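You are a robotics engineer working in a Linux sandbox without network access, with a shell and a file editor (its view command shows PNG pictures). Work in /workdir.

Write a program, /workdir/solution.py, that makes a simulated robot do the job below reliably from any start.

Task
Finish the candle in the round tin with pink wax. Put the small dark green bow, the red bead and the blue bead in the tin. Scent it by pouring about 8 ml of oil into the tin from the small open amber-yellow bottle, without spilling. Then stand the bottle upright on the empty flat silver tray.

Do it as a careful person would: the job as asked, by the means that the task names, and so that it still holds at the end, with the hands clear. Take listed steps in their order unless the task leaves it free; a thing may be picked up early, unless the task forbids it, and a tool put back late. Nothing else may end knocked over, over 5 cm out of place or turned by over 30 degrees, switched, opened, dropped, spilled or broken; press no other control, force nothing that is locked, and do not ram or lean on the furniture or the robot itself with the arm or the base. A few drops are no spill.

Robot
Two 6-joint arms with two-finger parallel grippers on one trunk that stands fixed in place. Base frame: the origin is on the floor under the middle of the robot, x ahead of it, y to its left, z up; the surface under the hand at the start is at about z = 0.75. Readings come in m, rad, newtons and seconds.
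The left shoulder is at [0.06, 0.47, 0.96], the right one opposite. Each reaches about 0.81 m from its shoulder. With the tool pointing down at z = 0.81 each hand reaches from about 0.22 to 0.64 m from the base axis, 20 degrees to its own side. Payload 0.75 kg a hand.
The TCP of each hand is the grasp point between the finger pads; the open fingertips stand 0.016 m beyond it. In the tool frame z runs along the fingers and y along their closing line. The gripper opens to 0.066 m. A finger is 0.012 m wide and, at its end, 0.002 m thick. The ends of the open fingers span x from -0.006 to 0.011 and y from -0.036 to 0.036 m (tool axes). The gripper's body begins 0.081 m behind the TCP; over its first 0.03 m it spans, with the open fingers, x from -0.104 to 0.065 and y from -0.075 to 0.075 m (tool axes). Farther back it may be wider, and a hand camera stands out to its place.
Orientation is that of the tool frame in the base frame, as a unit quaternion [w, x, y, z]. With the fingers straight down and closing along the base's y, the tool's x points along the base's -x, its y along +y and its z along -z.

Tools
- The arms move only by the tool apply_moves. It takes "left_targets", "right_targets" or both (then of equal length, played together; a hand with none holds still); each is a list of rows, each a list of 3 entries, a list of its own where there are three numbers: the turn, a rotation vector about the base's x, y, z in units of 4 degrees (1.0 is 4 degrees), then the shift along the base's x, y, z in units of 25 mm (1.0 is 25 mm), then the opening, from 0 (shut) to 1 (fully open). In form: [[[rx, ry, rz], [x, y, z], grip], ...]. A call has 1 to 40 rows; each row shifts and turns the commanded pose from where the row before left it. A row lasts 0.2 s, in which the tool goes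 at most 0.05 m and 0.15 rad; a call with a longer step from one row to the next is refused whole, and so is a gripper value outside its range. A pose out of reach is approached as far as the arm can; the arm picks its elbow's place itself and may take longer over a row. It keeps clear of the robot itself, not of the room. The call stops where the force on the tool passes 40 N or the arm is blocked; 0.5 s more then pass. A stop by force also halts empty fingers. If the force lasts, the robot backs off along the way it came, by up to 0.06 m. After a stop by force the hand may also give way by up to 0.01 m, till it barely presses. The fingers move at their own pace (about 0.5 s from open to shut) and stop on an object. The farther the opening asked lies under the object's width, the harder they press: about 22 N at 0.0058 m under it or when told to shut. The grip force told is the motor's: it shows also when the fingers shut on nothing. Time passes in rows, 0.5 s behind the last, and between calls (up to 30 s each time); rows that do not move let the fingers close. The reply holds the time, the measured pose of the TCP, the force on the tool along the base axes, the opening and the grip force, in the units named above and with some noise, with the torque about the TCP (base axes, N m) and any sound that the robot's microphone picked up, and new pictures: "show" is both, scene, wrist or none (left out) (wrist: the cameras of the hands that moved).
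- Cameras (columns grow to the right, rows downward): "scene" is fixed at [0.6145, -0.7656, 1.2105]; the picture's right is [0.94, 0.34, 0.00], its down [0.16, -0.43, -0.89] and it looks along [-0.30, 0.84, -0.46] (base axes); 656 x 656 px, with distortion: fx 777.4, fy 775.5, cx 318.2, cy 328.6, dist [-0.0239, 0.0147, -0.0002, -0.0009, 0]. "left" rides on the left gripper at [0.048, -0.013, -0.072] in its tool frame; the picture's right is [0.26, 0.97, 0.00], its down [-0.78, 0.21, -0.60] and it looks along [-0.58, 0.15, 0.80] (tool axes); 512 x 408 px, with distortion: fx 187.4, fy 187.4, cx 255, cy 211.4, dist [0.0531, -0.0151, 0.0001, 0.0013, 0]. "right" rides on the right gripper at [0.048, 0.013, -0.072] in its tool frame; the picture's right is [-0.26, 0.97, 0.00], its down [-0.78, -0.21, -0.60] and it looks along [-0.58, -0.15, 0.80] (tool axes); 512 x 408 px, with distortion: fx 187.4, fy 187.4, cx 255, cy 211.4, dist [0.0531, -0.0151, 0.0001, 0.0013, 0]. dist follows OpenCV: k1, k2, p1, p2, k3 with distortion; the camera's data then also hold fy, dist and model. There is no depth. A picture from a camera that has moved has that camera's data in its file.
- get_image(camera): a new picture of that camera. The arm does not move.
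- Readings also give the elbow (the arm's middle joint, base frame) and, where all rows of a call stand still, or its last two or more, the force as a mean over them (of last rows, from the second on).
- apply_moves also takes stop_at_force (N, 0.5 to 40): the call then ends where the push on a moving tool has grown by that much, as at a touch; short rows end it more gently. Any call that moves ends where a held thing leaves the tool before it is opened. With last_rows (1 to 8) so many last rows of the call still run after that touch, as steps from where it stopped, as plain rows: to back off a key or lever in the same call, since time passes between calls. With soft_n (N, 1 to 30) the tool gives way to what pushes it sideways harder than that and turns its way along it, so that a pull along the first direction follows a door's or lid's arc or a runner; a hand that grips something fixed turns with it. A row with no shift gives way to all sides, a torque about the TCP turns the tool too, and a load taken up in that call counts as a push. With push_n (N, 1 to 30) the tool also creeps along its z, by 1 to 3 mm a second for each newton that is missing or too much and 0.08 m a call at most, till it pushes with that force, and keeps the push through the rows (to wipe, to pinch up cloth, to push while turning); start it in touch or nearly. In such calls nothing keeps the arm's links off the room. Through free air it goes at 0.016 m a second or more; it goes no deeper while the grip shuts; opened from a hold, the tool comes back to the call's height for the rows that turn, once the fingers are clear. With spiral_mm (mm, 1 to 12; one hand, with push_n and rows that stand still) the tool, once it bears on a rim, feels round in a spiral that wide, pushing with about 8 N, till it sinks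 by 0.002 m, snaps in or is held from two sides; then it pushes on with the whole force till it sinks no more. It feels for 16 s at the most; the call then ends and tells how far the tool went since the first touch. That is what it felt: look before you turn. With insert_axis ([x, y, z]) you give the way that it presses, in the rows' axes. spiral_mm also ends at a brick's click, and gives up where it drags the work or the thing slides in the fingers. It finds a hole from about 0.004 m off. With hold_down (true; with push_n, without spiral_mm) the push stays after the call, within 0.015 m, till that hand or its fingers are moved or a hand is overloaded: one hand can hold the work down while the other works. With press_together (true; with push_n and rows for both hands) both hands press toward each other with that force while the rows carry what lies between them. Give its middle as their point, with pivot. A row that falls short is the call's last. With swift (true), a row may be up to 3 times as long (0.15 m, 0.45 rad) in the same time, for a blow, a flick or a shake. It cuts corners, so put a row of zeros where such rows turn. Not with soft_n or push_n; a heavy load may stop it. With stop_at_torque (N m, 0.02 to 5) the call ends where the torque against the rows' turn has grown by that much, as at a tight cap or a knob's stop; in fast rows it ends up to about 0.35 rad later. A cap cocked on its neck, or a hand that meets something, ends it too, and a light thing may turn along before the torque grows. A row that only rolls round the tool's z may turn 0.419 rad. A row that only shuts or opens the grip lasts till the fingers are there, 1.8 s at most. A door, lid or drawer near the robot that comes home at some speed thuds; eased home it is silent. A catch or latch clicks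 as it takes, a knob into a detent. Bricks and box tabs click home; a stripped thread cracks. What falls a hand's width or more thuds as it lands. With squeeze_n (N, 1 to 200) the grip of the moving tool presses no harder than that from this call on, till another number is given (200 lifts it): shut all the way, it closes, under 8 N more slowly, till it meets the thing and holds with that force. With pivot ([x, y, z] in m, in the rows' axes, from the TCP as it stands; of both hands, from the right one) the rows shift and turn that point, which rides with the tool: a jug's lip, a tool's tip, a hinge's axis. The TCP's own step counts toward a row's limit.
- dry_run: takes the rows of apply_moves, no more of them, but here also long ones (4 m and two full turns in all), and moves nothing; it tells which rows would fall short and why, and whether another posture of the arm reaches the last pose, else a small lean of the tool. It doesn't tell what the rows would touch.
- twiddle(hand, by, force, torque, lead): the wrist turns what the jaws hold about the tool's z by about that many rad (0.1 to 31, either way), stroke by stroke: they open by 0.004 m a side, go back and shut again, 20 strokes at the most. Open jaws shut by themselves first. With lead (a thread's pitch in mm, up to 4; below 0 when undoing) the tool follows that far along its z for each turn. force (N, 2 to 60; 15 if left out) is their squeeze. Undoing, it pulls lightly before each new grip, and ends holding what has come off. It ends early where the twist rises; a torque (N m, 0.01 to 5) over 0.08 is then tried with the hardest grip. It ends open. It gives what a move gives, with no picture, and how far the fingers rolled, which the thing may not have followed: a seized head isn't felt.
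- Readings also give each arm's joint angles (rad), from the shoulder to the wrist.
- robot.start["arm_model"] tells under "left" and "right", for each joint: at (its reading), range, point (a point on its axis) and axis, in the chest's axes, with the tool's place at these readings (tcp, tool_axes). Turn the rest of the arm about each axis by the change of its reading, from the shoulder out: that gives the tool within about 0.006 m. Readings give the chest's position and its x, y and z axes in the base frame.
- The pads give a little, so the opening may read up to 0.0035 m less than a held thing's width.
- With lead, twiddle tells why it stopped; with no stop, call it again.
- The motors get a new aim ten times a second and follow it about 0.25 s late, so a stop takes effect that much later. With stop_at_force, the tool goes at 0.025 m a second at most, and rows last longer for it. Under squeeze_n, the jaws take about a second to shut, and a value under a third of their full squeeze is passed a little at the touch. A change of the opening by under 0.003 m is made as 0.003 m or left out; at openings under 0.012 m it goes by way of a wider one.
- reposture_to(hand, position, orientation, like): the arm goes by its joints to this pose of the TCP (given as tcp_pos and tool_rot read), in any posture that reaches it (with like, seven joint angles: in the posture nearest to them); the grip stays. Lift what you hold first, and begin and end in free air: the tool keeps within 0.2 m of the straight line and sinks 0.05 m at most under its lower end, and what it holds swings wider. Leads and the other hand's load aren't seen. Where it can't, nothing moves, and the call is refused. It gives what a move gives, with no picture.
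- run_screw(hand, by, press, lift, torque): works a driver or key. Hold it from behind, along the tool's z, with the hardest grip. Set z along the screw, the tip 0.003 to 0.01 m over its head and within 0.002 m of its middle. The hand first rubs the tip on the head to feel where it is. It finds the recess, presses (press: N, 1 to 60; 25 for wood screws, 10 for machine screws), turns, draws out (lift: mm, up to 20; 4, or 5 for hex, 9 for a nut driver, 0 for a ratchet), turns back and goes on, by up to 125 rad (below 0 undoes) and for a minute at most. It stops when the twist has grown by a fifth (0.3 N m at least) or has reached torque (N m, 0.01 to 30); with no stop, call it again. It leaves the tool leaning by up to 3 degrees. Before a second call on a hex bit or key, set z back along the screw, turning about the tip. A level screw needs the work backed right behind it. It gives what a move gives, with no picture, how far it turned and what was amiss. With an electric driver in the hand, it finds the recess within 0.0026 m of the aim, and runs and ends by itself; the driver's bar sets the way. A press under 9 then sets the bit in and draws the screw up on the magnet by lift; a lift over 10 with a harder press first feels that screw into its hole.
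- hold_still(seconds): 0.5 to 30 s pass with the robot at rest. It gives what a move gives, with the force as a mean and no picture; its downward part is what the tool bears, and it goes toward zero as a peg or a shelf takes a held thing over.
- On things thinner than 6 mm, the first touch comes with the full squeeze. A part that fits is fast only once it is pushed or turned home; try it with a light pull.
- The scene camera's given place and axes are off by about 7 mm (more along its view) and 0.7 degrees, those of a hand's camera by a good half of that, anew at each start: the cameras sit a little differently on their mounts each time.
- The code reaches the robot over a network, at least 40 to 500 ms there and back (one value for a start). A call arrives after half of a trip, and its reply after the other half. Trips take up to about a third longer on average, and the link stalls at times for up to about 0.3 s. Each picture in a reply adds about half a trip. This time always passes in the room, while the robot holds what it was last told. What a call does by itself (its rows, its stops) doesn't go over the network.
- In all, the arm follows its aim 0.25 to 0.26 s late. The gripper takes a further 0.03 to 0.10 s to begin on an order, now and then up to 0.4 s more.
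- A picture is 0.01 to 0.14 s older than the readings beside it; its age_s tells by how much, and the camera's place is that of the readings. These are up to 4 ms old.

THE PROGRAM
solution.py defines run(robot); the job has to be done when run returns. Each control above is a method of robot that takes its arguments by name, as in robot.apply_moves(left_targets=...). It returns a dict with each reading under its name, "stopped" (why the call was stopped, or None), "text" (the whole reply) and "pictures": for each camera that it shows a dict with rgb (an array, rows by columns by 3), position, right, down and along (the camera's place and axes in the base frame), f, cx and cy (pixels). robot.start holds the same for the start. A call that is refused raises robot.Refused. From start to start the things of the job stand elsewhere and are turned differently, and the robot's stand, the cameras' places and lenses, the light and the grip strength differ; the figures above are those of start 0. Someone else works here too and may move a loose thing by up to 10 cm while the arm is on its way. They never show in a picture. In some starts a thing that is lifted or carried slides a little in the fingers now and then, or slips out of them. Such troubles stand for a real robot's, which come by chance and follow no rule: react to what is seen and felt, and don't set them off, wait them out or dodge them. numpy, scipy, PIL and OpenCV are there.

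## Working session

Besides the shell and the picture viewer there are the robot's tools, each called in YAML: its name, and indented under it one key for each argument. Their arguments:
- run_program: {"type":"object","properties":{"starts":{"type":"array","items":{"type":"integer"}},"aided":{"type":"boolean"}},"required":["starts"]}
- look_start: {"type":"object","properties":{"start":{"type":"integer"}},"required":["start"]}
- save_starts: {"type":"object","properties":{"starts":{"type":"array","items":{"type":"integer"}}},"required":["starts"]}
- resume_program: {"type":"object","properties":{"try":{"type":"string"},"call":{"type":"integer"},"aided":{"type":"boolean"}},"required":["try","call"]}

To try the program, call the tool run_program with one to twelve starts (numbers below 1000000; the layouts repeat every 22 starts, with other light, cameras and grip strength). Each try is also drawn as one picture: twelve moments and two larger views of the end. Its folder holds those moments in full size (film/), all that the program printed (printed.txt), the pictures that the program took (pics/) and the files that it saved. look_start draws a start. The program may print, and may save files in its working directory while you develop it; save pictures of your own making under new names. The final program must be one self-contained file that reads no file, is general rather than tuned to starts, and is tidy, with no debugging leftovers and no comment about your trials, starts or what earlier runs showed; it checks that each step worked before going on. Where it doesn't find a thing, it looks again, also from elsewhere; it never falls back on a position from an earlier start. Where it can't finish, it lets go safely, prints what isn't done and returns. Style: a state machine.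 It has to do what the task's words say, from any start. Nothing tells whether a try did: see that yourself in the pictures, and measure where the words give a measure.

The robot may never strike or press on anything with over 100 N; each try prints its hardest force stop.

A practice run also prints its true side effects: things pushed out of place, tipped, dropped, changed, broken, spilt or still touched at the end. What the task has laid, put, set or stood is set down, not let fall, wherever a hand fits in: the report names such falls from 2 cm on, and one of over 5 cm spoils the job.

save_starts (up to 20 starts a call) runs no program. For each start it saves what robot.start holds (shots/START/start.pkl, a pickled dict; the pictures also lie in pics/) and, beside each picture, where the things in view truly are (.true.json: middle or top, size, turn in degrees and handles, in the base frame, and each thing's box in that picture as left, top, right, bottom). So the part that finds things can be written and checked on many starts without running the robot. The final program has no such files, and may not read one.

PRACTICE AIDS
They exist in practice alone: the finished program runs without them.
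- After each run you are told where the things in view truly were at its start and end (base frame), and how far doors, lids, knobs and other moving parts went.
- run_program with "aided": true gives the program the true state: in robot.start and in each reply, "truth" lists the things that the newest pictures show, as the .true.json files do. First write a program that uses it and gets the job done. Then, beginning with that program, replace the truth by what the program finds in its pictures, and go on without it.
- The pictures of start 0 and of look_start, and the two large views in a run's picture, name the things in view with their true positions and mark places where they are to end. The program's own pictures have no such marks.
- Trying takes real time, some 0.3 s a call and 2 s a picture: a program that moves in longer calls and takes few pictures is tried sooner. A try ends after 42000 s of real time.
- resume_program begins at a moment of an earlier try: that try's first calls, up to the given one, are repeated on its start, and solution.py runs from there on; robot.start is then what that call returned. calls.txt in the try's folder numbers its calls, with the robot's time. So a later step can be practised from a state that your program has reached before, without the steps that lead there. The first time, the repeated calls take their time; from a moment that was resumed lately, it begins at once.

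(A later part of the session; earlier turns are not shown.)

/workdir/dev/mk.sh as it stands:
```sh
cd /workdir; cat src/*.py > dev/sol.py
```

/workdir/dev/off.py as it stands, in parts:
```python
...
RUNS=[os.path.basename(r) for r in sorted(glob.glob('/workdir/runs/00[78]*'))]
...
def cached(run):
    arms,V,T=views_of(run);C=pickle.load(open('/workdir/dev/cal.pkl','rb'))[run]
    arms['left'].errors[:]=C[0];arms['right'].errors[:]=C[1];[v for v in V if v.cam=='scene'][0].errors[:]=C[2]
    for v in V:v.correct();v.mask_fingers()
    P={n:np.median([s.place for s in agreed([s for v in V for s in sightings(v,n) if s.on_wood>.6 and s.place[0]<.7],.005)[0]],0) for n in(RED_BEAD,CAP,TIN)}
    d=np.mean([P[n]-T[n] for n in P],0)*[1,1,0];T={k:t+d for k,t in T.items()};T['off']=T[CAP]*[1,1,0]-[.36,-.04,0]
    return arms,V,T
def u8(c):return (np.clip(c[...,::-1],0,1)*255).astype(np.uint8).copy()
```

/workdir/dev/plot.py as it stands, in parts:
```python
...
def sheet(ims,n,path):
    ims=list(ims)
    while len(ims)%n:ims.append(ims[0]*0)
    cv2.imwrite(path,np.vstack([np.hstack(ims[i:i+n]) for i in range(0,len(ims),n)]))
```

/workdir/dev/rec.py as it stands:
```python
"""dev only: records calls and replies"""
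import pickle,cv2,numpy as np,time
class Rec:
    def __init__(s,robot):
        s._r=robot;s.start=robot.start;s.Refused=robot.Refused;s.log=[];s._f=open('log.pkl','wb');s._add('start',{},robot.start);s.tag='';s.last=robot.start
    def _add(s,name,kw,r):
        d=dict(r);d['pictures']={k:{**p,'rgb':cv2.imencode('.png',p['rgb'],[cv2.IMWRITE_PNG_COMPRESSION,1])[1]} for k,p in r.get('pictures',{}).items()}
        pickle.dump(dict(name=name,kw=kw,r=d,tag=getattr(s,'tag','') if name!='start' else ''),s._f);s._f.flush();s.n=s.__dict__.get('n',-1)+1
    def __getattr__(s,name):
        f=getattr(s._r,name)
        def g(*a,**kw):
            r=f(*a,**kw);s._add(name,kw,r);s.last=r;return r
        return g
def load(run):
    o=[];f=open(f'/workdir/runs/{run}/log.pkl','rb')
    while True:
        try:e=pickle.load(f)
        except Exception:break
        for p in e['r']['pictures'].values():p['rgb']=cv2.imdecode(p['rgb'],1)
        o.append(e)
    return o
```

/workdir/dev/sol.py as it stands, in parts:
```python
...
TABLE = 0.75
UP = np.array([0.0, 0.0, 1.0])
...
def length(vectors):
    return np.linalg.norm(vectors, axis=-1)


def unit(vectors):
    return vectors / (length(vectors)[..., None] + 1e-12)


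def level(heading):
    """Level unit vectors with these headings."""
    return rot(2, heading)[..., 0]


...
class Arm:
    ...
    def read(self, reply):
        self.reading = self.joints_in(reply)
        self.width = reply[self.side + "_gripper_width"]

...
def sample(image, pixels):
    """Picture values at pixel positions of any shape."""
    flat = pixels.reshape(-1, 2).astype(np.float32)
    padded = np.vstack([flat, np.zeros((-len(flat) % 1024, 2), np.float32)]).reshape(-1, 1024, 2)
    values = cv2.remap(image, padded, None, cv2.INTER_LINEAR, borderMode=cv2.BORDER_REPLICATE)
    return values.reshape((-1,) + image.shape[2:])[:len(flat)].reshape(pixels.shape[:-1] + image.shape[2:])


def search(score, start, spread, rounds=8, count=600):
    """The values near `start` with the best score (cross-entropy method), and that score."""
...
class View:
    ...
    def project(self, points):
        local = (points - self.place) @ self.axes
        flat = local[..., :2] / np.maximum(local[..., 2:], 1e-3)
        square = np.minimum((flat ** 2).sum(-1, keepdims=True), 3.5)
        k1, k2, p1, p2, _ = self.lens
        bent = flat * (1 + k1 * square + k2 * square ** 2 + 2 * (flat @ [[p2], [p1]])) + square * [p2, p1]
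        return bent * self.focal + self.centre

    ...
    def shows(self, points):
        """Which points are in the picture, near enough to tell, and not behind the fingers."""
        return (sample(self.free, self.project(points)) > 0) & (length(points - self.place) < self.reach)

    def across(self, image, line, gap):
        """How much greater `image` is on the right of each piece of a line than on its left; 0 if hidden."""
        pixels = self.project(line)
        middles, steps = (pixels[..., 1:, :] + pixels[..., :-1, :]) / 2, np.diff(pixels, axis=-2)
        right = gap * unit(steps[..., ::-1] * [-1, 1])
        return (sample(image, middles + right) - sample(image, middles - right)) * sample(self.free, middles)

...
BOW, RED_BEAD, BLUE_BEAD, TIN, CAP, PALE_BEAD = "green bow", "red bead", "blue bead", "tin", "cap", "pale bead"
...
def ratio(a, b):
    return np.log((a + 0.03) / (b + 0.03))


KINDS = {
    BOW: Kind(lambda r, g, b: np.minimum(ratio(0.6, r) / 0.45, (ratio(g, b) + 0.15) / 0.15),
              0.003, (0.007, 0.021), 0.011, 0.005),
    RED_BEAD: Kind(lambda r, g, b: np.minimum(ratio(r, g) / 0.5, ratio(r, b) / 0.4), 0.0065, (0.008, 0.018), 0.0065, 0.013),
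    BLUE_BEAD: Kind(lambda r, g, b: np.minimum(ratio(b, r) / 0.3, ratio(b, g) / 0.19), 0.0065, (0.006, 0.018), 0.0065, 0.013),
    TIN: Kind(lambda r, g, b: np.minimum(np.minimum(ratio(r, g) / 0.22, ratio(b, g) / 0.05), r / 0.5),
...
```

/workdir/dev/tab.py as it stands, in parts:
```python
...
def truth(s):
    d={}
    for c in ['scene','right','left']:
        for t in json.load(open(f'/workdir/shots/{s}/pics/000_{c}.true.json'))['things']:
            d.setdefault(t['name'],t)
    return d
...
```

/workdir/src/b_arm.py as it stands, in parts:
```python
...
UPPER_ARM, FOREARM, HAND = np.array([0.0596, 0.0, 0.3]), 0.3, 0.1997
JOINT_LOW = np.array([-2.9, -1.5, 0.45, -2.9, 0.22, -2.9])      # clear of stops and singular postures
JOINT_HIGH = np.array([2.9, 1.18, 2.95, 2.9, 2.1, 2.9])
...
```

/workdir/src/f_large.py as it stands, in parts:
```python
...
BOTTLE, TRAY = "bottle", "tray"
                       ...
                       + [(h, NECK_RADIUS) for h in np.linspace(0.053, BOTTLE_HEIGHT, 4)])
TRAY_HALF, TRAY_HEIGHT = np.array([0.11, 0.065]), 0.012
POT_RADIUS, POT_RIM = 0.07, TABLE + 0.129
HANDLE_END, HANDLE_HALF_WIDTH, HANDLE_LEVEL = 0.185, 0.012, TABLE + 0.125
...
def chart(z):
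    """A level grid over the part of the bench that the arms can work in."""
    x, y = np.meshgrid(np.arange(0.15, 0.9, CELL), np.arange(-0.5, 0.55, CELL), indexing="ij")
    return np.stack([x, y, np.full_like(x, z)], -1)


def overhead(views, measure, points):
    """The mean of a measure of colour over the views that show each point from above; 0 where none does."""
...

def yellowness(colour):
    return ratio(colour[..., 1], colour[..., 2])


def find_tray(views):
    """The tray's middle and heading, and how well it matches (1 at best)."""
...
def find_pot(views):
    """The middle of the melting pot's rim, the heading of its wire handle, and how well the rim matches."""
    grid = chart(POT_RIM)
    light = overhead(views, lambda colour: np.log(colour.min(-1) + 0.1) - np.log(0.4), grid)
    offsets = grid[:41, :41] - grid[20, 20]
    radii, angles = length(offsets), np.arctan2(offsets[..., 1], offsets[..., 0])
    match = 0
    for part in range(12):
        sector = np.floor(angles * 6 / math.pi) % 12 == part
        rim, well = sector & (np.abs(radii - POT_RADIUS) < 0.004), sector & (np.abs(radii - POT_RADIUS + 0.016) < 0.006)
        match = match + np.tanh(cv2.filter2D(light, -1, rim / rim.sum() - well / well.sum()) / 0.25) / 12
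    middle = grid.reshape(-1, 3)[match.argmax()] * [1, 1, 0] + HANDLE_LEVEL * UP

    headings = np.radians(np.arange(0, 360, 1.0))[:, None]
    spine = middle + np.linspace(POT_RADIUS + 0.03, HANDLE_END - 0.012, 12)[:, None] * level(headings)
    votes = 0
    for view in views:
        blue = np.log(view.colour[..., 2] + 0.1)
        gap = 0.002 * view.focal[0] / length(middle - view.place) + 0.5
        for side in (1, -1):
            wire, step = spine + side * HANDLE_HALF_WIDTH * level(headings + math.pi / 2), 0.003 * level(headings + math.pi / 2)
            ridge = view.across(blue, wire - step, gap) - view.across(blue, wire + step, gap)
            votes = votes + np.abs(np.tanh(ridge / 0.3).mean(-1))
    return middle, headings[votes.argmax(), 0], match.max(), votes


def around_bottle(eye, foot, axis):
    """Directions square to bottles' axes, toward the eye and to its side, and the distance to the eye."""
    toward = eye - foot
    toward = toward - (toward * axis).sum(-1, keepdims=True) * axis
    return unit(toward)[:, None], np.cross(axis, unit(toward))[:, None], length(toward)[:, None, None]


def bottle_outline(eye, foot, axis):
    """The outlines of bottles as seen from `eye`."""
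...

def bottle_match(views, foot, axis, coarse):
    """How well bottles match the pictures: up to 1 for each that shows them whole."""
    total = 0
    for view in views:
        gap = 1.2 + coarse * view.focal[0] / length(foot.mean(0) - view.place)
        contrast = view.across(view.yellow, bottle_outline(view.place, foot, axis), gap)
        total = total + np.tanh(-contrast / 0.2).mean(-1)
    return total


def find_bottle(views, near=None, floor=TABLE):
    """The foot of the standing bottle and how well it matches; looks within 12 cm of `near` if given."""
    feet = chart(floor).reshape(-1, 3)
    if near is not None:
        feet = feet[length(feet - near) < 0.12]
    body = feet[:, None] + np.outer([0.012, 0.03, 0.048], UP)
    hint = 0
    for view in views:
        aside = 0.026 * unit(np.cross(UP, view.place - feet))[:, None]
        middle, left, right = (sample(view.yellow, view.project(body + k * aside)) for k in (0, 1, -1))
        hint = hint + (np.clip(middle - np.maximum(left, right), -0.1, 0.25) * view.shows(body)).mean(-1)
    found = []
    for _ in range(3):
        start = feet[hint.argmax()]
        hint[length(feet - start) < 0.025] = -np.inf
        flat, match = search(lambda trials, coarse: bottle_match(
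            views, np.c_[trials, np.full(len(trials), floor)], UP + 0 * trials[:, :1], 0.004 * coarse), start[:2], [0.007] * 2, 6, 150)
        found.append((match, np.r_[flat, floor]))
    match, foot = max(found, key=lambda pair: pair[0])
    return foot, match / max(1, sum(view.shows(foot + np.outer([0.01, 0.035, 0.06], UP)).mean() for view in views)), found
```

View /workdir/start0/pics/000_scene.png

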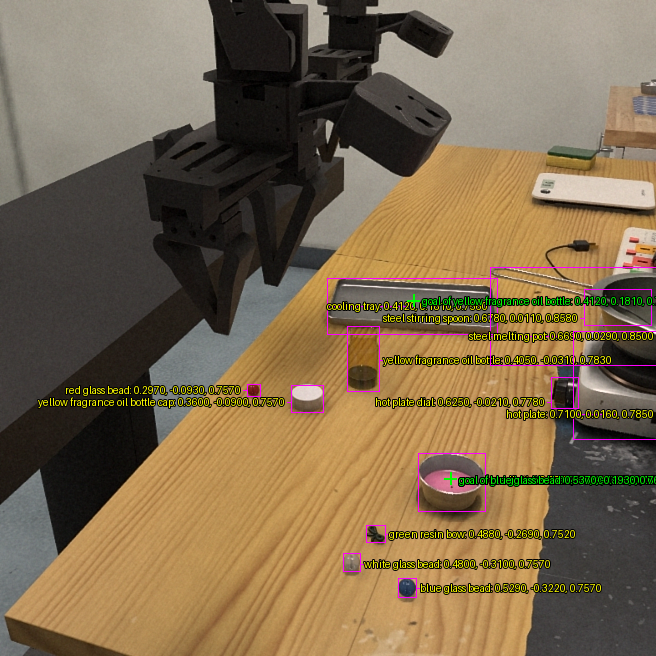

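```bash
cd /workdir; cat dev/tab.py dev/plot.py dev/svopt.py dev/t4.py dev/t5.py; ls viz | head -80; ls runs/006_start22 runs/006_start22/pics | head -80; python3 -c "
import sys;sys.path.insert(0,'dev')
from tab import truth
import json
T=truth(0)
for k,v in T.items():print(k,{a:b for a,b in v.items() if a not in('name','box')})
"
```

```text
import json,glob,pickle,numpy as np
def truth(s):
    d={}
    for c in ['scene','right','left']:
        for t in json.load(open(f'/workdir/shots/{s}/pics/000_{c}.true.json'))['things']:
            d.setdefault(t['name'],t)
    return d
if __name__=='__main__':
  for s in range(40):
    d=truth(s); st=pickle.load(open(f'shots/{s}/start.pkl','rb'))
    print('==',s,'L',st['left_tcp_pos'],'R',st['right_tcp_pos'],'cam',st['pictures']['scene']['position'],st['pictures']['scene']['along'],st['pictures']['scene']['f'],st['pictures']['left']['f'],st['pictures']['scene']['rgb'].shape,st['pictures']['left']['rgb'].shape)
    if s<24:
      for k,t in d.items():
        if any(w in k for w in ['bow','tin','bead','bottle','tray']) and 'melting' not in k: print('    ',k,t['centre'],t.get('size'),t.get('yaw'),t.get('tilt'))
      print('    other:',[(k,t['centre'][:2]) for k,t in d.items() if not any(w in k for w in ['bow','tin','bead','bottle','tray','leaf','button','dial','spoon'])])
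import cv2,numpy as np
def panel(series,w=260,h=220,title='',line=False):
    im=np.full((h,w,3),255,np.uint8)
    X=np.concatenate([np.asarray(s[0],float) for s in series]);Y=np.concatenate([np.asarray(s[1],float) for s in series])
    x0,x1,y0,y1=np.nanmin(X),np.nanmax(X)+1e-9,np.nanmin(Y),np.nanmax(Y)+1e-9
    f=lambda x,y:(int(10+(x-x0)/(x1-x0)*(w-20)),int(h-20-(y-y0)/(y1-y0)*(h-40)))
    if x0<0<x1:cv2.line(im,f(0,y0),f(0,y1),(200,)*3)
    if y0<0<y1:cv2.line(im,f(x0,0),f(x1,0),(200,)*3)
    cols=[(200,0,0),(0,0,220),(0,150,0),(200,0,200),(0,150,200),(0,0,0),(200,150,0)]
    for k,(x,y) in enumerate(series):
        pr=None
        for i,(a,b) in enumerate(zip(x,y)):
            if np.isnan(a+b):continue
            c=cols[k%7] if len(series)>1 else tuple(int(v) for v in cv2.applyColorMap(np.uint8([[255*i/len(x)]]),cv2.COLORMAP_JET)[0,0])
            cv2.circle(im,f(a,b),2,c,-1)
            if line and pr:cv2.line(im,pr,f(a,b),c)
            pr=f(a,b)
    cv2.putText(im,f'{title} y[{y0:.3g},{y1:.3g}]',(4,12),0,.4,(0,0,0));cv2.putText(im,f'x[{x0:.3g},{x1:.3g}]',(4,h-4),0,.4,(0,0,0));cv2.rectangle(im,(0,0),(w-1,h-1),(0,0,0))
    return im
def sheet(ims,n,path):
    ims=list(ims)
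    while len(ims)%n:ims.append(ims[0]*0)
    cv2.imwrite(path,np.vstack([np.hstack(ims[i:i+n]) for i in range(0,len(ims),n)]))
import sys;sys.path.insert(0,'dev')
from tab import *
from arm0 import *
np.set_printoptions(precision=2,suppress=True,linewidth=190)
class K(Arm):
    def __init__(s,side):s.side=side;s.shoulder=np.array([.06,.47 if side=='left' else -.47,.96])
def mount(side):
    m=1 if side=='right' else -1
    R=Rotation.from_matrix(np.array([[-.26*m,.97,0],[-.78,-.21*m,-.6],[-.58,-.15*m,.8]]).T).as_matrix();return np.array([.048,.013*m,-.072]),R
import cv2
MASK=np.ones((408,512),np.uint8)
cv2.fillPoly(MASK,[np.array([(0,280),(191,175),(215,200),(165,408),(0,408)]),np.array([(512,170),(295,145),(295,185),(400,408),(512,408)])],0)
def proj(A,q,x,X):
    p,R=A.fk(q+x[:6]);t,Rm=mount(A.side);c=p+R@(t+x[9:12]);P=(X-c)@(R@turn(x[6:9])@Rm)
    return P[:,:2]/np.maximum(P[:,2:],1e-3)*187.4+[255,211],np.linalg.norm(P,axis=1)
def vis(A,q,X):
    u,d=proj(A,q,np.zeros(12),X);ok=(u[:,0]>15)&(u[:,0]<497)&(u[:,1]>15)&(u[:,1]<390)&(d<.42);v=np.clip(u,0,[511,407]).astype(int)
    if A.side=='left':v[:,0]=511-v[:,0]
    return ok&(MASK[v[:,1],v[:,0]]>0)
LM=[]
for s in range(22):
    d=truth(s);LM.append(np.array([d[n]['centre'] for n in('green resin bow','red glass bead','blue glass bead','candle tin','yellow fragrance oil bottle cap')]))
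def info(A,q):
    o=[]
    for X in LM:
        u0,_=proj(A,q,np.zeros(12),X);J=np.zeros((5,2,22))
        for i in range(12):e=np.zeros(12);e[i]=1e-5;J[:,:,i]=(proj(A,q,e,X)[0]-u0)/1e-5
        for i in range(2):
            e=np.zeros(3);e[i]=1e-5;du=(proj(A,q,np.zeros(12),X+e)[0]-u0)/1e-5
            for k in range(5):J[k,:,12+2*k+i]=du[k]
        J=(J*vis(A,q,X)[:,None,None]*np.array([1,1,1,.5,1])[:,None,None]).reshape(10,22)/.7;o.append(J.T@J)
    return np.array(o)
def work(A):
    m=1 if A.side=='right' else -1;o=[]
    W=[((.3,-.15,.77),.9,0),((.5,-.3,.77),.3,0),((.6,-.15,.77),.5,.4),((.45,0,.79),1.4,.96),((.5,-.1,.83),.2,.96)] if m==1 else [((.4,.2,.79),-1.2,.96),((.5,.05,.79),-.3,.96),((.45,-.05,.83),-1.3,.96)]
    for p,h,l in W:
        q=A.ik(np.array(p),tool_axes(h,l));p0,R0=A.fk(q);J=np.zeros((6,22))
        for i in range(6):e=np.zeros(6);e[i]=1e-5;p1,R1=A.fk(q+e);J[:,i]=np.r_[(p1-p0)*1e3,np.degrees(turn_of(R1@R0.T))*2]/1e-5
        o.append(J)
    return np.vstack(o)
for side in('right','left'):
    A=K(side);rng=np.random.default_rng(1);C=[]
    G=np.array([(x,y,.755) for x in np.arange(.24,.69,.04) for y in (np.arange(-.42,.1,.04) if side=='right' else np.arange(-.06,.42,.04))])
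    while len(C)<500:
        P=np.array([rng.choice(np.arange(.25,.58,.05)),rng.choice(np.arange(-.35,.36,.05)),.95,rng.choice(np.arange(-120,121,30)),rng.choice([0,0,15,30,45]),0])
        q=A.ik(P[:3],tool_axes(*np.radians(P[3:])))
        if q is None or q[4]<.4 or q[4]>2 or q[2]<.5 or q[2]>2.6 or abs(q[3])>1.5 or abs(q[5])>2.4 or q[1]<-1:continue
        if (A.fk(q)[0]-.2*A.fk(q)[1][:,2])[0]<.2:continue
        C.append((P,info(A,q),vis(A,q,G),q))
    P0=np.diag(1/np.r_[[.01,.04,.04,.06,.06,.06],[.006]*3,[.0008]*3,[.004]*10]**2);Wk=work(A)
    def cost(S,show=False):
        H=P0+sum(C[i][1] for i in S);e=np.sqrt(np.einsum('ij,njk,ik->ni',Wk,np.linalg.inv(H),Wk));cv=sum(C[i][2].astype(int) for i in S)
        if show:print(e.mean(0).reshape(-1,6),e.max(0).reshape(-1,6).max(0),(cv<1).mean(),(cv<2).mean())
        return np.sqrt((e**2).mean())+3*(cv<1).mean()+1*(cv<2).mean()
    S=[]
    for k in range(7):S.append(min(range(len(C)),key=lambda i:cost(S+[i])))
    for r in range(2):
        for k in range(7):S[k]=min(range(len(C)),key=lambda i:cost(S[:k]+[i]+S[k+1:]))
    for i in S:print(C[i][0],C[i][3])
    cost(S,True)
from off import *
ims=[]
for k,run in enumerate(RUNS):
    arms,V,T=cached(run);t=[time.time()];TT=truth(int(run.split('start')[1])%22)
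    m=mount_shift([v for v in V if v.cam=='right'])-arms['right'].errors[12:];[v.mask_fingers() for v in V]
    p,h,sc=find_tray(V);t.append(time.time());o='tray %s %.0f %.2f'%((p-T['tray'])[:2]*1e3,(np.degrees(h)-TT['cooling tray']['yaw'])%180-90,sc)
    p,h,sc,votes=find_pot(V);t.append(time.time());vv=np.roll(votes,-votes.argmax());o+=' pot %s %.0f %.2f %.1f/%.1f'%((p-T['off'])[:2]*1e3,np.degrees(h),sc,vv[0],vv[15:-15].max())
    f,sc,fo=find_bottle(V);t.append(time.time());o+=' bottle %s %.2f %s'%((f-T['bottle'])[:2]*1e3,sc,np.array([x[0] for x in fo]))
    print(run[4:],m*1e3,o,np.diff(t))
    if k in(0,2,4):
      for z in(.870,.876,.882):
        G=np.stack(np.meshgrid(np.arange(-.22,.1,.0007),np.arange(.1,-.1,-.0007),[0]),-1)[:,:,0]+[p[0],p[1],z]
        St=[np.where(v.shows(G)[...,None],sample(v.colour,v.project(G)),np.nan) for v in V];ims.append(u8(np.nan_to_num(np.nanmean(St,0))*1.3))
sheet(ims,3,'viz/a.png')
from off import *
import sol
L=pickle.load(open('runs/006_start22/log.pkl','rb'));P=[l for l in L if 'right' in l['r']['pictures']]
st=pickle.load(open('shots/22/start.pkl','rb'));G=white_balance(st['pictures']['right']['rgb']);A=Arm(Fake(st),'right');A.errors[:6]=[-.032,-.007,.005,.082,.009,.032];A.errors[12:]=[.0006,.0038,.001]
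V=[]
for k in range(len(P)):A.read(P[k]['r']);V.append(View(P[k]['r']['pictures']['right'],G,A.errors,A))
ims=[]
def draw(im,v,X,c):
    for u in v.project(X):cv2.circle(im,tuple((((u-[160,80]+.5)*3-.5)*16).astype(int).tolist()),20,c,-1,cv2.LINE_AA,4)
for k in(2,3,4,5,-5):
    v=V[k];f0=v.tool[0]-.04*UP;v.free[:]=v.free
    def pose(t):return f0+t[:,:3],unit(np.c_[t[:,3:5],np.ones(len(t))])
    x,sc=search(lambda t,c:bottle_match([v],*pose(t),.002*c),np.zeros(5),[.004]*3+[.03]*2,14,1500);f,a=pose(x[None])
    o=''
    for col,idx,rng in((1,slice(9,None),np.arange(.013,.016,.0001)),):
        S=[];keep=BOTTLE_SIDE.copy()
        for r in rng:BOTTLE_SIDE[idx,col]=r;S.append(bottle_match([v],f,a,0)[0])
        BOTTLE_SIDE[:]=keep;o+=' neck %.1f'%(rng[np.argmax(S)]*1e3)
    print(k,x[:3]*1e3,np.degrees(x[3:]),round(sc,2),o,(f[0]-v.tool[0])@v.tool[1]*1e3,a[0]@v.tool[1]*100)
    im=cv2.resize(u8(v.colour[80:300,160:320]*1.4),None,fx=3,fy=3,interpolation=cv2.INTER_CUBIC);draw(im,v,bottle_outline(v.place,f,a)[0],(0,0,255));ims.append(im)
    t,s,D=around_bottle(v.place,f,a);hs=np.arange(-.002,.03,.0001);light=np.log(v.colour[...,1]+.05)
    for ang in(np.linspace(-1.1,1.1,23),np.pi-np.linspace(-1.2,1.2,23)):
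        arcs=f+hs[:,None,None]*a+.0163*(np.cos(ang)[:,None]*t[0]+np.sin(ang)[:,None]*s[0]);c=np.tanh(v.across(light,arcs,1.)/.15).mean(1)
        pk=[i for i in range(1,len(c)-1) if abs(c[i])>.35 and abs(c[i])>=np.abs(c[max(0,i-8):i+8]).max()];print('    ',[(round(hs[i]*1e3,1).item(),round(c[i],2).item()) for i in pk])
sheet(ims[1:2]+ims[3:],3,'viz/a.png')
ims=[cv2.resize(u8(V[k].colour),None,fx=.73,fy=.73) for k in(5,6,7,8,14,20,26,30)];sheet(ims,4,'viz/b.png')
a.png
b.png
bottles.png
map.png
scene0.png
scene1.png
scene2.png
runs/006_start22:
calls.txt
film
film.png
log.pkl
out.txt
pics
printed.txt
solution.py

runs/006_start22/pics:
000_left.json
000_left.png
000_right.json
000_right.png
000_scene.json
000_scene.png
006_right.json
006_right.png
006_scene.json
006_scene.png
011_right.json
011_right.png
011_scene.json
011_scene.png
014_right.json
014_right.png
014_scene.json
014_scene.png
015_right.json
015_right.png
015_scene.json
015_scene.png
016_right.json
016_right.png
016_scene.json
016_scene.png
017_right.json
017_right.png
017_scene.json
017_scene.png
021_right.json
021_right.png
021_scene.json
021_scene.png
033_right.json
033_right.png
033_scene.json
033_scene.png
039_right.json
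039_right.png
039_scene.json
039_scene.png
040_right.json
040_right.png
041_right.json
041_right.png
041_scene.json
041_scene.png
042_right.json
042_right.png
043_right.json
043_right.png
043_scene.json
043_scene.png
044_right.json
044_right.png
045_right.json
045_right.png
045_scene.json
045_scene.png
046_right.json
046_right.png
047_right.json
047_right.png
047_scene.json
047_scene.png
048_right.json
048_right.png
049_right.json
green resin bow {'centre': [0.488, -0.269, 0.752], 'size': [0.02, 0.012, 0.005], 'yaw': -41.0, 'tilt': 0, 'foot_top_z': [0.75, 0.755]}
candle tin {'centre': [0.537, -0.193, 0.763], 'size': [0.058, 0.056, 0.026], 'yaw': 66.0, 'tilt': 0, 'foot_top_z': [0.75, 0.776]}
red glass bead {'centre': [0.297, -0.093, 0.757], 'size': [0.014, 0.013, 0.013], 'yaw': 19.0, 'tilt': 0, 'foot_top_z': [0.75, 0.763]}
blue glass bead {'centre': [0.529, -0.322, 0.757], 'size': [0.014, 0.013, 0.013], 'yaw': 5.0, 'tilt': 0, 'foot_top_z': [0.75, 0.763]}
yellow fragrance oil bottle {'centre': [0.405, -0.031, 0.783], 'size': [0.035, 0.035, 0.067], 'yaw': -56.0, 'tilt': 0, 'foot_top_z': [0.75, 0.817]}
cooling tray {'centre': [0.412, 0.181, 0.756], 'size': [0.13, 0.22, 0.012], 'yaw': 102.0, 'tilt': 0, 'foot_top_z': [0.75, 0.762]}
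white glass bead {'centre': [0.48, -0.31, 0.757], 'size': [0.014, 0.013, 0.013], 'yaw': -90.0, 'tilt': 0, 'foot_top_z': [0.75, 0.763]}
yellow fragrance oil bottle cap {'centre': [0.36, -0.09, 0.757], 'size': [0.037, 0.035, 0.015], 'yaw': -90.0, 'tilt': 0, 'foot_top_z': [0.75, 0.765]}
tweezers leaf {'centre': [0.655, -0.399, 0.755], 'moves': 'turns', 'axis': [-0.03, 0.0, -1.0], 'pivot': [0.605, -0.404, 0.756], 'now': -0.0, 'shut_open': [6.0, 0.0]}
steel tweezers {'centre': [0.668, -0.408, 0.754], 'size': [0.15, 0.008, 0.01], 'yaw': 1.0, 'tilt': 2, 'foot_top_z': [0.747, 0.761]}
hot plate dial {'centre': [0.625, -0.021, 0.778], 'handles': [[0.62, -0.02, 0.778]], 'moves': 'turns', 'axis': [1.0, -0.02, 0.0], 'pivot': [0.634, -0.021, 0.778], 'now': 0.0, 'shut_open': [0.0, 243.0]}
steel stirring spoon {'centre': [0.678, 0.011, 0.858], 'size': [0.135, 0.028, 0.015], 'yaw': 28.0, 'tilt': 27, 'foot_top_z': [0.819, 0.896]}
steel melting pot {'centre': [0.669, 0.029, 0.85], 'size': [0.148, 0.287, 0.06], 'yaw': -97.0, 'tilt': 0, 'foot_top_z': [0.82, 0.88], 'handles': [[0.579, 0.04, 0.875]]}
hot plate {'centre': [0.71, 0.016, 0.785], 'size': [0.14, 0.148, 0.07], 'yaw': -91.0, 'tilt': 0, 'foot_top_z': [0.75, 0.82]}
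blue socket button {'centre': [0.676, 0.242, 0.781], 'moves': 'slides', 'axis': [0.0, 0.0, -1.0], 'now': -0.0, 'shut_open': [0.0, 0.003]}
```

```bash
cd /workdir; sed -i 's/JOINT_LOW = np.array(\[-2.9, -1.5, 0.45,/JOINT_LOW = np.array([-2.9, -1.5, 0.8,/' src/b_arm.py
sed -i 's/q\[2\]<.5 or/q[2]<1.05 or/; s/len(C)<500/len(C)<900/' dev/svopt.py; (time python3 dev/svopt.py) 2>&1 | tail -42
```

```text
[ 0.45 -0.15  0.95 30.    0.    0.  ] [ 0.69  0.55  1.14 -0.    1.45  0.16]
[ 0.3  -0.2   0.95 30.   30.    0.  ] [ 0.96 -0.18  2.25 -0.37  0.63  0.69]
[ 0.3  -0.05  0.95 30.    0.    0.  ] [ 1.05  0.47  1.28 -0.    1.4   0.53]
[  0.45  -0.15   0.95 -30.     0.     0.  ] [ 0.69  0.55  1.14 -0.    1.45  1.21]
[ 0.4  -0.3   0.95 60.   30.    0.  ] [ 0.28 -0.08  2.13  0.53  0.76 -1.09]
[  0.35  -0.05   0.95 -30.    30.     0.  ] [ 1.16  0.59  1.16 -0.52  1.47  1.76]
[  0.45  -0.3    0.95 -30.     0.     0.  ] [ 0.41  0.27  1.58 -0.    1.29  0.93]
[[1.3  1.   0.99 0.31 0.24 0.84]
 [0.91 1.57 1.17 0.2  0.35 0.84]
 [1.27 1.96 1.6  0.34 0.34 0.79]
 [1.88 1.57 1.27 0.29 0.66 0.66]
 [1.75 1.72 1.13 0.64 0.35 0.64]] [2.04 2.11 1.95 0.72 0.72 0.87] 0.0 0.10256410256410256
[  0.3    0.05   0.95 -90.    45.     0.  ] [-0.86  0.17  1.94 -0.95  0.6   1.4 ]
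[  0.3   -0.1    0.95 -60.    30.     0.  ] [-1.2   0.62  1.1   0.09  0.9  -0.19]
[  0.45   0.15   0.95 -30.     0.     0.  ] [-0.69  0.55  1.14  0.    1.45 -0.16]
[0.3  0.1  0.95 0.   0.   0.  ] [-1.    0.32  1.51  0.    1.31 -1.  ]
[ 0.45  0.15  0.95 30.    0.    0.  ] [-0.69  0.55  1.14  0.    1.45 -1.21]
[   0.35    0.05    0.95 -120.      0.      0.  ] [-0.97  0.57  1.1  -0.    1.47  1.13]
[  0.5    0.1    0.95 -30.    30.     0.  ] [-0.74  0.46  1.37  0.15  0.8  -0.29]
[[1.38 1.22 0.98 0.37 0.58 0.62]
 [1.45 1.65 1.42 0.66 0.32 0.65]
 [1.64 1.36 1.43 0.3  0.62 0.59]] [1.94 2.07 1.99 0.85 0.74 0.85] 0.006944444444444444 0.13194444444444445

real	1m19.747s
user	1m19.733s
sys	0m0.092s
```

```bash
cd /workdir; python3 - <<'E'
import re
s=open('src/f_large.py').read()
a=s.index('    headings = np.radians(np.arange(0, 360, 1.0))[:, None]');b=s.index('def around_bottle')
s=s[:a]+'''    headings = np.radians(np.arange(0, 360, 1.0))[:, None]
    spine = middle + np.linspace(POT_RADIUS + 0.03, HANDLE_END - 0.012, 12)[:, None] * level(headings)
    aside = level(headings + math.pi / 2)
    votes = 0
    for view in views:
        gap = 0.002 * view.focal[0] / length(middle - view.place) + 0.5
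        for wire in (spine + HANDLE_HALF_WIDTH * aside, spine - HANDLE_HALF_WIDTH * aside):
            left, right = (view.across(view.yellow, wire + step * aside, gap) for step in (0.003, -0.003))
            votes = votes + np.tanh(np.minimum(-left, right).clip(0) / 0.1).mean(-1)
    return middle, headings[votes.argmax(), 0], match.max(), votes


'''+s[b:]
s=s.replace('''def yellowness(colour):
    return ratio(colour[..., 1], colour[..., 2])


''','''def find_tin(views, near=None):
    """The middle of the tin's foot and how well its rim matches; looks within 12 cm of `near` if given."""
    grid = chart(WAX_LEVEL + 0.004)
    pink = cv2.blur(overhead(views, lambda colour: KINDS[TIN].colour(*np.moveaxis(colour, -1, 0)) > 1, grid), (10, 10))
    if near is not None:
        pink[length((grid - near)[..., :2]) > 0.12] = -1
    rim = TIN_RADIUS * level(np.linspace(0, 2 * math.pi, 33)) + TIN_RIM * UP

    def score(trials, coarse):
        rims = rim + np.c_[trials, np.zeros(len(trials))][:, None]
        gaps = [1.2 + 0.004 * coarse * view.focal[0] / length(rims[0, 0] - view.place) for view in views]
        return sum(np.tanh(view.across(view.yellow, rims, gap) / 0.2).mean(-1) for view, gap in zip(views, gaps))

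    flat, match = search(score, grid.reshape(-1, 3)[pink.argmax(), :2], [0.007] * 2, 6, 150)
    return np.r_[flat, TABLE], match / max(1, sum(view.shows(rim + np.r_[flat, 0]).mean() for view in views))


''')
s=s.replace("TRAY_HALF, TRAY_HEIGHT","TIN_RADIUS, TIN_RIM, WAX_LEVEL = 0.028, TABLE + 0.026, TABLE + 0.014\nTRAY_HALF, TRAY_HEIGHT",1)
open('src/f_large.py','w').write(s)
E
sh dev/mk.sh; cat > dev/t6.py <<'E'
from off import *
ims=[]
for k,run in enumerate(RUNS):
    arms,V,T=cached(run);t=time.time()
    p,h,sc,votes=find_pot(V);vv=np.roll(votes,-votes.argmax());o=' pot %s %.0f %.2f %.1f/%.1f'%((p-T['off'])[:2]*1e3,np.degrees(h),sc,vv[0],vv[15:-15].max())
    f,sc=find_tin(V);o+=' tin %s %.2f'%((f-T[TIN])[:2]*1e3,sc)
    E=[]
    for v in V:
        if v.shows(f+.02*UP):
            g,s=find_tin([v],f);E.append((length(g-f)*1e3,s))
            if k in(0,3,5,9) and len(E) in(1,3,5,7):
                c=v.project(f+.02*UP).astype(int);o0=np.clip(c-40,0,None);im=cv2.resize(u8(v.colour[o0[1]:o0[1]+80,o0[0]:o0[0]+80]*1.2),(240,240),interpolation=cv2.INTER_CUBIC)
                for u in v.project(g+.026*UP+TIN_RADIUS*level(np.arange(16)*np.pi/8)):cv2.circle(im,tuple((((u-o0+.5)*3-.5)*16).astype(int).tolist()),16,(0,255,0),-1,cv2.LINE_AA,4)
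                ims.append(im)
    print(run[4:],o,' '.join('%.1f/%.2f'%e for e in E))
sheet(ims,4,'viz/a.png')
E
python3 dev/t6.py
```

```text
start0  pot [704.8  73.3] 168 0.97 4.1/1.9 tin [-0.1  1.2] 0.80 0.5/0.70 1.7/0.59 0.9/0.89 1.3/0.86 1.7/0.55 0.7/0.78 1.7/0.76 1.1/0.75 1.4/0.78 0.5/0.70
start12  pot [709.2  72.6] 353 0.97 2.0/2.0 tin [ 0.4 -0.3] 0.73 1.1/0.66 3.5/0.61 0.9/0.80 2.9/0.53 1.6/0.65 0.9/0.84 1.9/0.69 0.6/0.74 1.1/0.66
start13  pot [708.3  76.7] 170 0.96 2.4/1.8 tin [0.1 0.8] 0.81 0.9/0.81 1.4/0.88 1.9/0.84 2.0/0.79 1.5/0.73 1.7/0.77 0.4/0.78 0.6/0.80 2.0/0.72 1.0/0.80
start15  pot [711.5  75.9] 174 0.88 4.6/1.3 tin [0.7 0.2] 0.77 0.7/0.87 1.3/0.90 1.3/0.78 4.3/0.53 1.4/0.59 1.5/0.75 5.0/0.67 1.4/0.69 0.8/0.82 2.4/0.60 0.2/0.86 1.7/0.66 0.7/0.87
start16  pot [707.   76.1] 174 0.97 2.8/0.9 tin [-0.4 -0.4] 0.80 0.6/0.82 2.1/0.64 2.2/0.54 2.8/0.48 1.8/0.57 0.2/0.85 1.5/0.81 1.0/0.76 0.6/0.85 2.5/0.64 0.6/0.82 1.5/0.83 1.2/0.78 2.3/0.82 0.6/0.82
start20  pot [702.1  73.8] 173 0.74 2.0/1.5 tin [0.3 0.1] 0.77 0.9/0.80 4.0/0.48 4.4/0.49 0.4/0.81 2.4/0.44 13.0/0.46 1.8/0.41 0.9/0.80 1.6/0.72 0.3/0.78
start26  pot [701.8  75.2] 172 0.93 3.7/1.1 tin [  63.  -348.4] 0.41 21.1/0.30 112.8/0.24
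start28  pot [704.2  76. ] 172 0.97 1.6/1.3 tin [-0.  -0.9] 0.82 1.2/0.83 0.7/0.81 1.0/0.82 0.6/0.84 1.0/0.77 0.5/0.86 0.6/0.83 0.6/0.81 0.8/0.87 0.3/0.86 0.4/0.80 0.8/0.82
start3  pot [708.6  74.2] 173 0.98 5.2/1.2 tin [ 0.2 -0.9] 0.80 0.8/0.82 1.9/0.49 4.3/0.48 3.4/0.72 0.4/0.81 2.8/0.57 1.3/0.72 1.4/0.87 0.2/0.84 0.9/0.77 0.4/0.82 0.9/0.82 0.8/0.82
start31  pot [706.1  74.2] 173 0.96 3.1/1.8 tin [0.  0.2] 0.83 0.3/0.78 1.3/0.89 1.0/0.84 2.3/0.51 3.7/0.50 1.2/0.87 0.5/0.86 0.2/0.81 1.5/0.76 1.0/0.77 1.2/0.58 0.4/0.79 0.8/0.76 0.6/0.80 0.3/0.79
start33  pot [705.5  75.4] 173 0.96 1.7/1.1 tin [  53.3 -428.6] 0.10 23.8/0.27 28.6/0.08 26.2/0.19 23.9/0.28
start39  pot [706.8  74.5] 172 0.96 3.0/1.8 tin [-1.8  1.2] 0.68 1.2/0.77 6.4/0.52 0.4/0.67 8.5/0.33 2.4/0.41 1.6/0.73 3.0/0.59 1.4/0.61 1.3/0.76
start8  pot [699.3  71.7] 355 0.92 1.3/1.2 tin [-1.2  1.4] 0.72 3.4/0.66 4.5/0.63 0.3/0.83 4.5/0.35 1.9/0.42 2.1/0.81 1.5/0.73 2.4/0.69 2.8/0.67
```

```bash
cd /workdir; grep -n "def find_tin" -A18 src/f_large.py; grep -n JOINT_LOW src/b_arm.py | head -2
```

```text
36:def find_tin(views, near=None):
37-    """The middle of the tin's foot and how well its rim matches; looks within 12 cm of `near` if given."""
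38-    grid = chart(WAX_LEVEL + 0.004)
39-    pink = cv2.blur(overhead(views, lambda colour: KINDS[TIN].colour(*np.moveaxis(colour, -1, 0)) > 1, grid), (10, 10))
40-    if near is not None:
41-        pink[length((grid - near)[..., :2]) > 0.12] = -1
42-    rim = TIN_RADIUS * level(np.linspace(0, 2 * math.pi, 33)) + TIN_RIM * UP
43-
44-    def score(trials, coarse):
45-        rims = rim + np.c_[trials, np.zeros(len(trials))][:, None]
46-        gaps = [1.2 + 0.004 * coarse * view.focal[0] / length(rims[0, 0] - view.place) for view in views]
47-        return sum(np.tanh(view.across(view.yellow, rims, gap) / 0.2).mean(-1) for view, gap in zip(views, gaps))
48-
49-    flat, match = search(score, grid.reshape(-1, 3)[pink.argmax(), :2], [0.007] * 2, 6, 150)
50-    return np.r_[flat, TABLE], match / max(1, sum(view.shows(rim + np.r_[flat, 0]).mean() for view in views))
51-
52-
53-def find_tray(views):
54-    """The tray's middle and heading, and how well it matches (1 at best)."""
5:JOINT_LOW = np.array([-2.9, -1.5, 0.8, -2.9, 0.22, -2.9])      # clear of stops and singular postures
66:        return np.where(((q > JOINT_LOW) & (q < JOINT_HIGH)).all(-1, keepdims=True), q, np.nan)
```

View /workdir/viz/a.png

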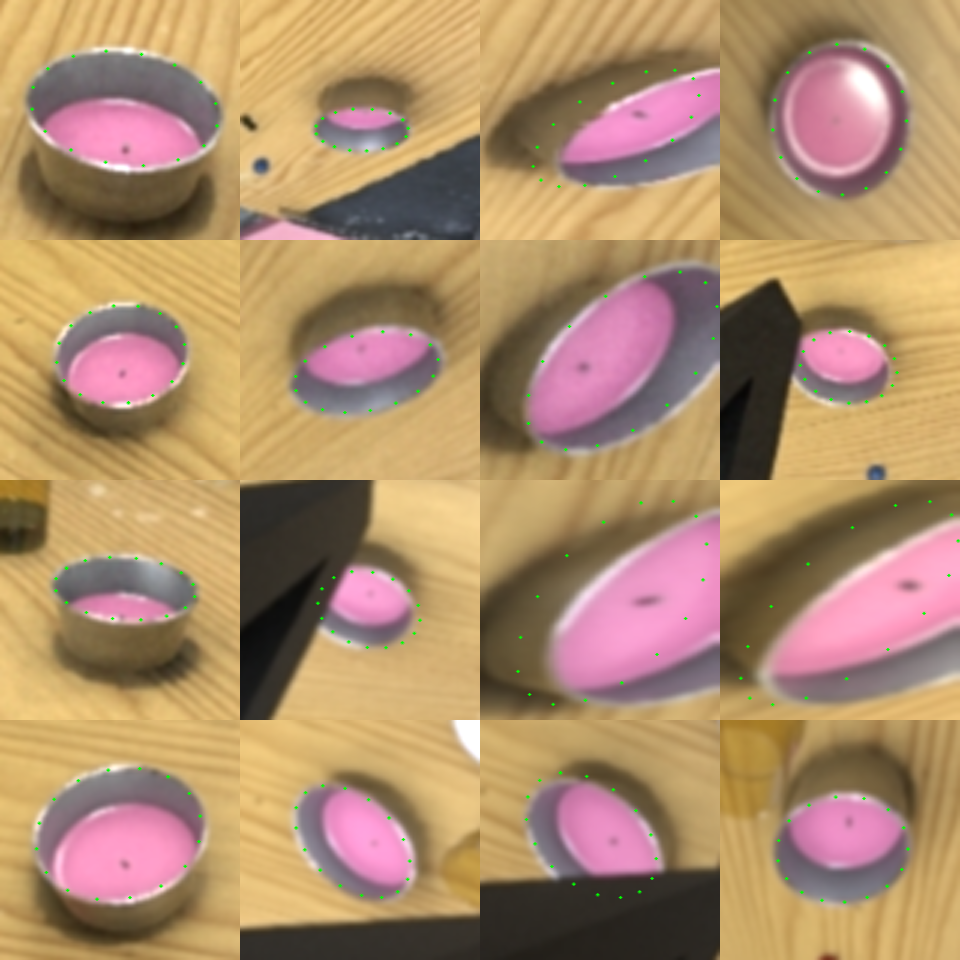

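```bash
cd /workdir; python3 - <<'E'
s=open('src/f_large.py').read()
a=s.index('def find_tin');b=s.index('def find_tray')
s=s[:a]+s[b:]
s=s.replace('''    headings = np.radians(np.arange(0, 360, 1.0))[:, None]
    spine''','''    headings = np.radians(np.arange(90, 270, 1.0))[:, None]
    spine''')
s=s.replace('''        for wire in (spine + HANDLE_HALF_WIDTH * aside, spine - HANDLE_HALF_WIDTH * aside):
            left, right = (view.across(view.yellow, wire + step * aside, gap) for step in (0.003, -0.003))
            votes = votes + np.tanh(np.minimum(-left, right).clip(0) / 0.1).mean(-1)
''','''        for offset in np.outer([-1, 1], HANDLE_HALF_WIDTH + np.array([-0.003, 0, 0.003])).ravel():
            left, right = (view.across(view.yellow, spine + (offset + step) * aside, gap) for step in (0.003, -0.003))
            votes = votes + np.tanh(np.minimum(-left, right).clip(0) / 0.1).mean(-1) ** 2
''')
a=s.index('def find_bottle')
s=s[:a]+'''def bottle_hint(view, feet):
    """How much yellower than their surroundings the places over these feet are."""
    body = feet[:, None] + np.outer([0.012, 0.03, 0.048], UP)
    aside = 0.026 * unit(np.cross(UP, view.place - feet))[:, None]
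    middle, left, right = (sample(view.yellow, view.project(body + k * aside)) for k in (0, 1, -1))
    return (np.clip(middle - np.maximum(left, right), -0.1, 0.25) * view.shows(body)).mean(-1)


def tin_hint(view, feet):
    """How much of the wax would be pink, less how much around it is."""
    rings = feet[:, None, None] + np.multiply.outer([0.012, 0.045], level(np.arange(6) * math.pi / 3)) + 0.018 * UP
    pink = (KINDS[TIN].colour(*np.moveaxis(sample(view.colour, view.project(rings)), -1, 0)) > 1) & view.shows(rings)
    return pink.mean(-1) @ [1, -1]


# For each round thing: its outline as seen from a place, with the yellower side on the left, and a cheap hint.
ROUND = {
    BOTTLE: (lambda eye, feet: bottle_outline(eye, feet, UP + 0 * feet), bottle_hint),
    TIN: (lambda eye, feet: feet[:, None] + TIN_RADIUS * level(np.linspace(2 * math.pi, 0, 33)) + TIN_HEIGHT * UP, tin_hint),
}


def outline_match(view, outlines, coarse):
    """How well outlines match a picture: up to 1 if it shows them whole."""
    gap = 1.2 + coarse * view.focal[0] / length(outlines[0, 0] - view.place)
    return np.tanh(-view.across(view.yellow, outlines, gap) / 0.2).mean(-1)


def find_round(name, views, near, within, floor=TABLE):
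    """The middle of the foot of the bottle or the tin, and how well its outline matches there."""
    outline, hint = ROUND[name]
    feet = chart(floor).reshape(-1, 3)
    feet = feet[length((feet - near)[:, :2]) < within]
    hints = sum(hint(view, feet) for view in views)

    def score(trials, coarse):
        trials = np.c_[trials, np.full(len(trials), floor)]
        return sum(outline_match(view, outline(view.place, trials), 0.004 * coarse) for view in views)

    found = []
    for _ in range(1 if within < 0.03 else 3):
        start = feet[hints.argmax()]
        hints[length(feet - start) < 0.025] = -np.inf
        found.append(search(score, start[:2], [0.007] * 2, 6, 150))
    flat, match = max(found, key=lambda pair: pair[1])
    foot = np.r_[flat, floor]
    return foot, match / max(0.7, sum(view.shows(outline(view.place, foot[None])).mean() for view in views))


'''
a=s.index('def bottle_match');b=s.index('def bottle_hint')
s=s[:a]+s[b:]
s=s.replace("TIN_RADIUS, TIN_RIM, WAX_LEVEL = 0.028, TABLE + 0.026, TABLE + 0.014","TIN_RADIUS, TIN_HEIGHT, WAX_RADIUS, WAX_LEVEL = 0.028, 0.026, 0.0255, TABLE + 0.014")
open('src/f_large.py','w').write(s)
E
sh dev/mk.sh; cat > dev/t6.py <<'E'
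from off import *
for k,run in enumerate(RUNS):
    arms,V,T=cached(run);t=time.time()
    p,h,sc,votes=find_pot(V);vv=np.roll(votes,-votes.argmax());o=' pot %.0f %.2f %.1f/%.1f'%(np.degrees(h),sc,vv[0],vv[15:-15].max())
    for n in(TIN,BOTTLE):
        t=time.time();f,sc=find_round(n,V,np.array([.42,0,0]),.45);o+=' %s %s %.2f (%.1fs)'%(n,(f-T[n])[:2]*1e3,sc,time.time()-t)
        E=[(length(g-f)*1e3,s) for g,s in(find_round(n,[v],f,.12) for v in V)]
        o+=' good %.2f..%.2f bad<=%.2f'%(min(s for e,s in E if e<4),max(s for e,s in E if e<4),max([s for e,s in E if e>10]+[0]))+' sc %.1f/%.2f'%E[-1]
    print(run[4:],o)
E
python3 dev/t6.py
```

```text
start0  pot 169 0.97 4.0/0.6 tin [-0.1  1.2] 0.80 (2.0s) good 0.58..0.89 bad<=0.11 sc 0.7/0.70 bottle [0.  0.3] 0.61 (1.2s) good 0.26..0.79 bad<=0.27 sc 3.5/0.79
start12  pot 172 0.97 0.9/0.5 tin [ 0.3 -0.5] 0.73 (1.9s) good 0.62..1.15 bad<=0.08 sc 0.3/0.67 bottle [ 1.7 -0.1] 0.58 (1.3s) good 0.53..0.79 bad<=0.37 sc 2.6/0.70
start13  pot 170 0.96 1.1/0.4 tin [0.1 0.8] 0.81 (1.9s) good 0.57..0.88 bad<=0.38 sc 1.1/0.80 bottle [-0.1  0.4] 0.65 (1.2s) good 0.58..0.97 bad<=0.20 sc 3.2/0.76
start15  pot 175 0.88 5.4/0.4 tin [0.8 0.1] 0.77 (1.8s) good 0.69..0.90 bad<=0.12 sc 0.7/0.87 bottle [-0.1 -0.5] 0.56 (1.2s) good 0.47..0.68 bad<=0.77 sc 0.7/0.53
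start16  pot 174 0.97 1.7/0.4 tin [-0.3 -0.5] 0.80 (1.9s) good 0.50..0.91 bad<=0.00 sc 0.7/0.82 bottle [0.2 0.1] 0.51 (1.2s) good 0.42..0.76 bad<=0.15 sc 2.8/0.75
start20  pot 173 0.74 1.0/0.2 tin [0.3 0.1] 0.77 (1.5s) good 0.56..0.81 bad<=0.41 sc 0.1/0.78 bottle [1.2 0.2] 0.62 (1.0s) good 0.26..0.89 bad<=0.19 sc 4.9/0.66
start26  pot 173 0.93 3.4/0.6 tin [0.2 1.1] 0.76 (1.5s) good 0.59..0.86 bad<=0.20 sc 0.9/0.81 bottle [0.1 1.5] 0.55 (1.0s) good 0.49..0.73 bad<=0.17 sc 5.8/0.80
start28  pot 173 0.97 1.1/0.6 tin [-0.  -0.9] 0.82 (1.5s) good 0.78..0.87 bad<=0.06 sc 0.6/0.82 bottle [-0.7  0.1] 0.54 (0.9s) good 0.23..0.74 bad<=0.23 sc 3.0/0.72
start3  pot 172 0.98 5.3/0.4 tin [ 0.2 -0.9] 0.80 (1.9s) good 0.23..0.87 bad<=0.29 sc 0.7/0.82 bottle [ 0.7 -0.9] 0.62 (1.2s) good 0.35..0.71 bad<=0.22 sc 1.2/0.71
start31  pot 172 0.96 1.4/0.3 tin [-0.   0.2] 0.83 (1.9s) good 0.32..1.09 bad<=0.02 sc 0.2/0.79 bottle [0.7 0.3] 0.51 (1.3s) good 0.37..0.73 bad<=0.40 sc 0.7/0.55
start33  pot 173 0.96 1.0/0.3 tin [-0.9 -0.4] 0.71 (1.8s) good 0.57..0.80 bad<=0.04 sc 2.0/0.79 bottle [-0.8  0.1] 0.60 (1.2s) good 0.35..0.67 bad<=0.53 sc 3.8/0.63
start39  pot 171 0.96 2.4/0.3 tin [-1.8  1.2] 0.68 (1.8s) good 0.39..0.78 bad<=0.30 sc 1.2/0.76 bottle [0.2 0.7] 0.59 (1.2s) good 0.34..0.92 bad<=0.20 sc 3.5/0.75
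start8  pot 169 0.92 0.4/0.3 tin [-1.2  1.3] 0.72 (1.8s) good 0.34..0.83 bad<=0.22 sc 2.6/0.67 bottle [-0.3  0.6] 0.61 (1.2s) good 0.12..0.74 bad<=0.44 sc 0.6/0.63
```

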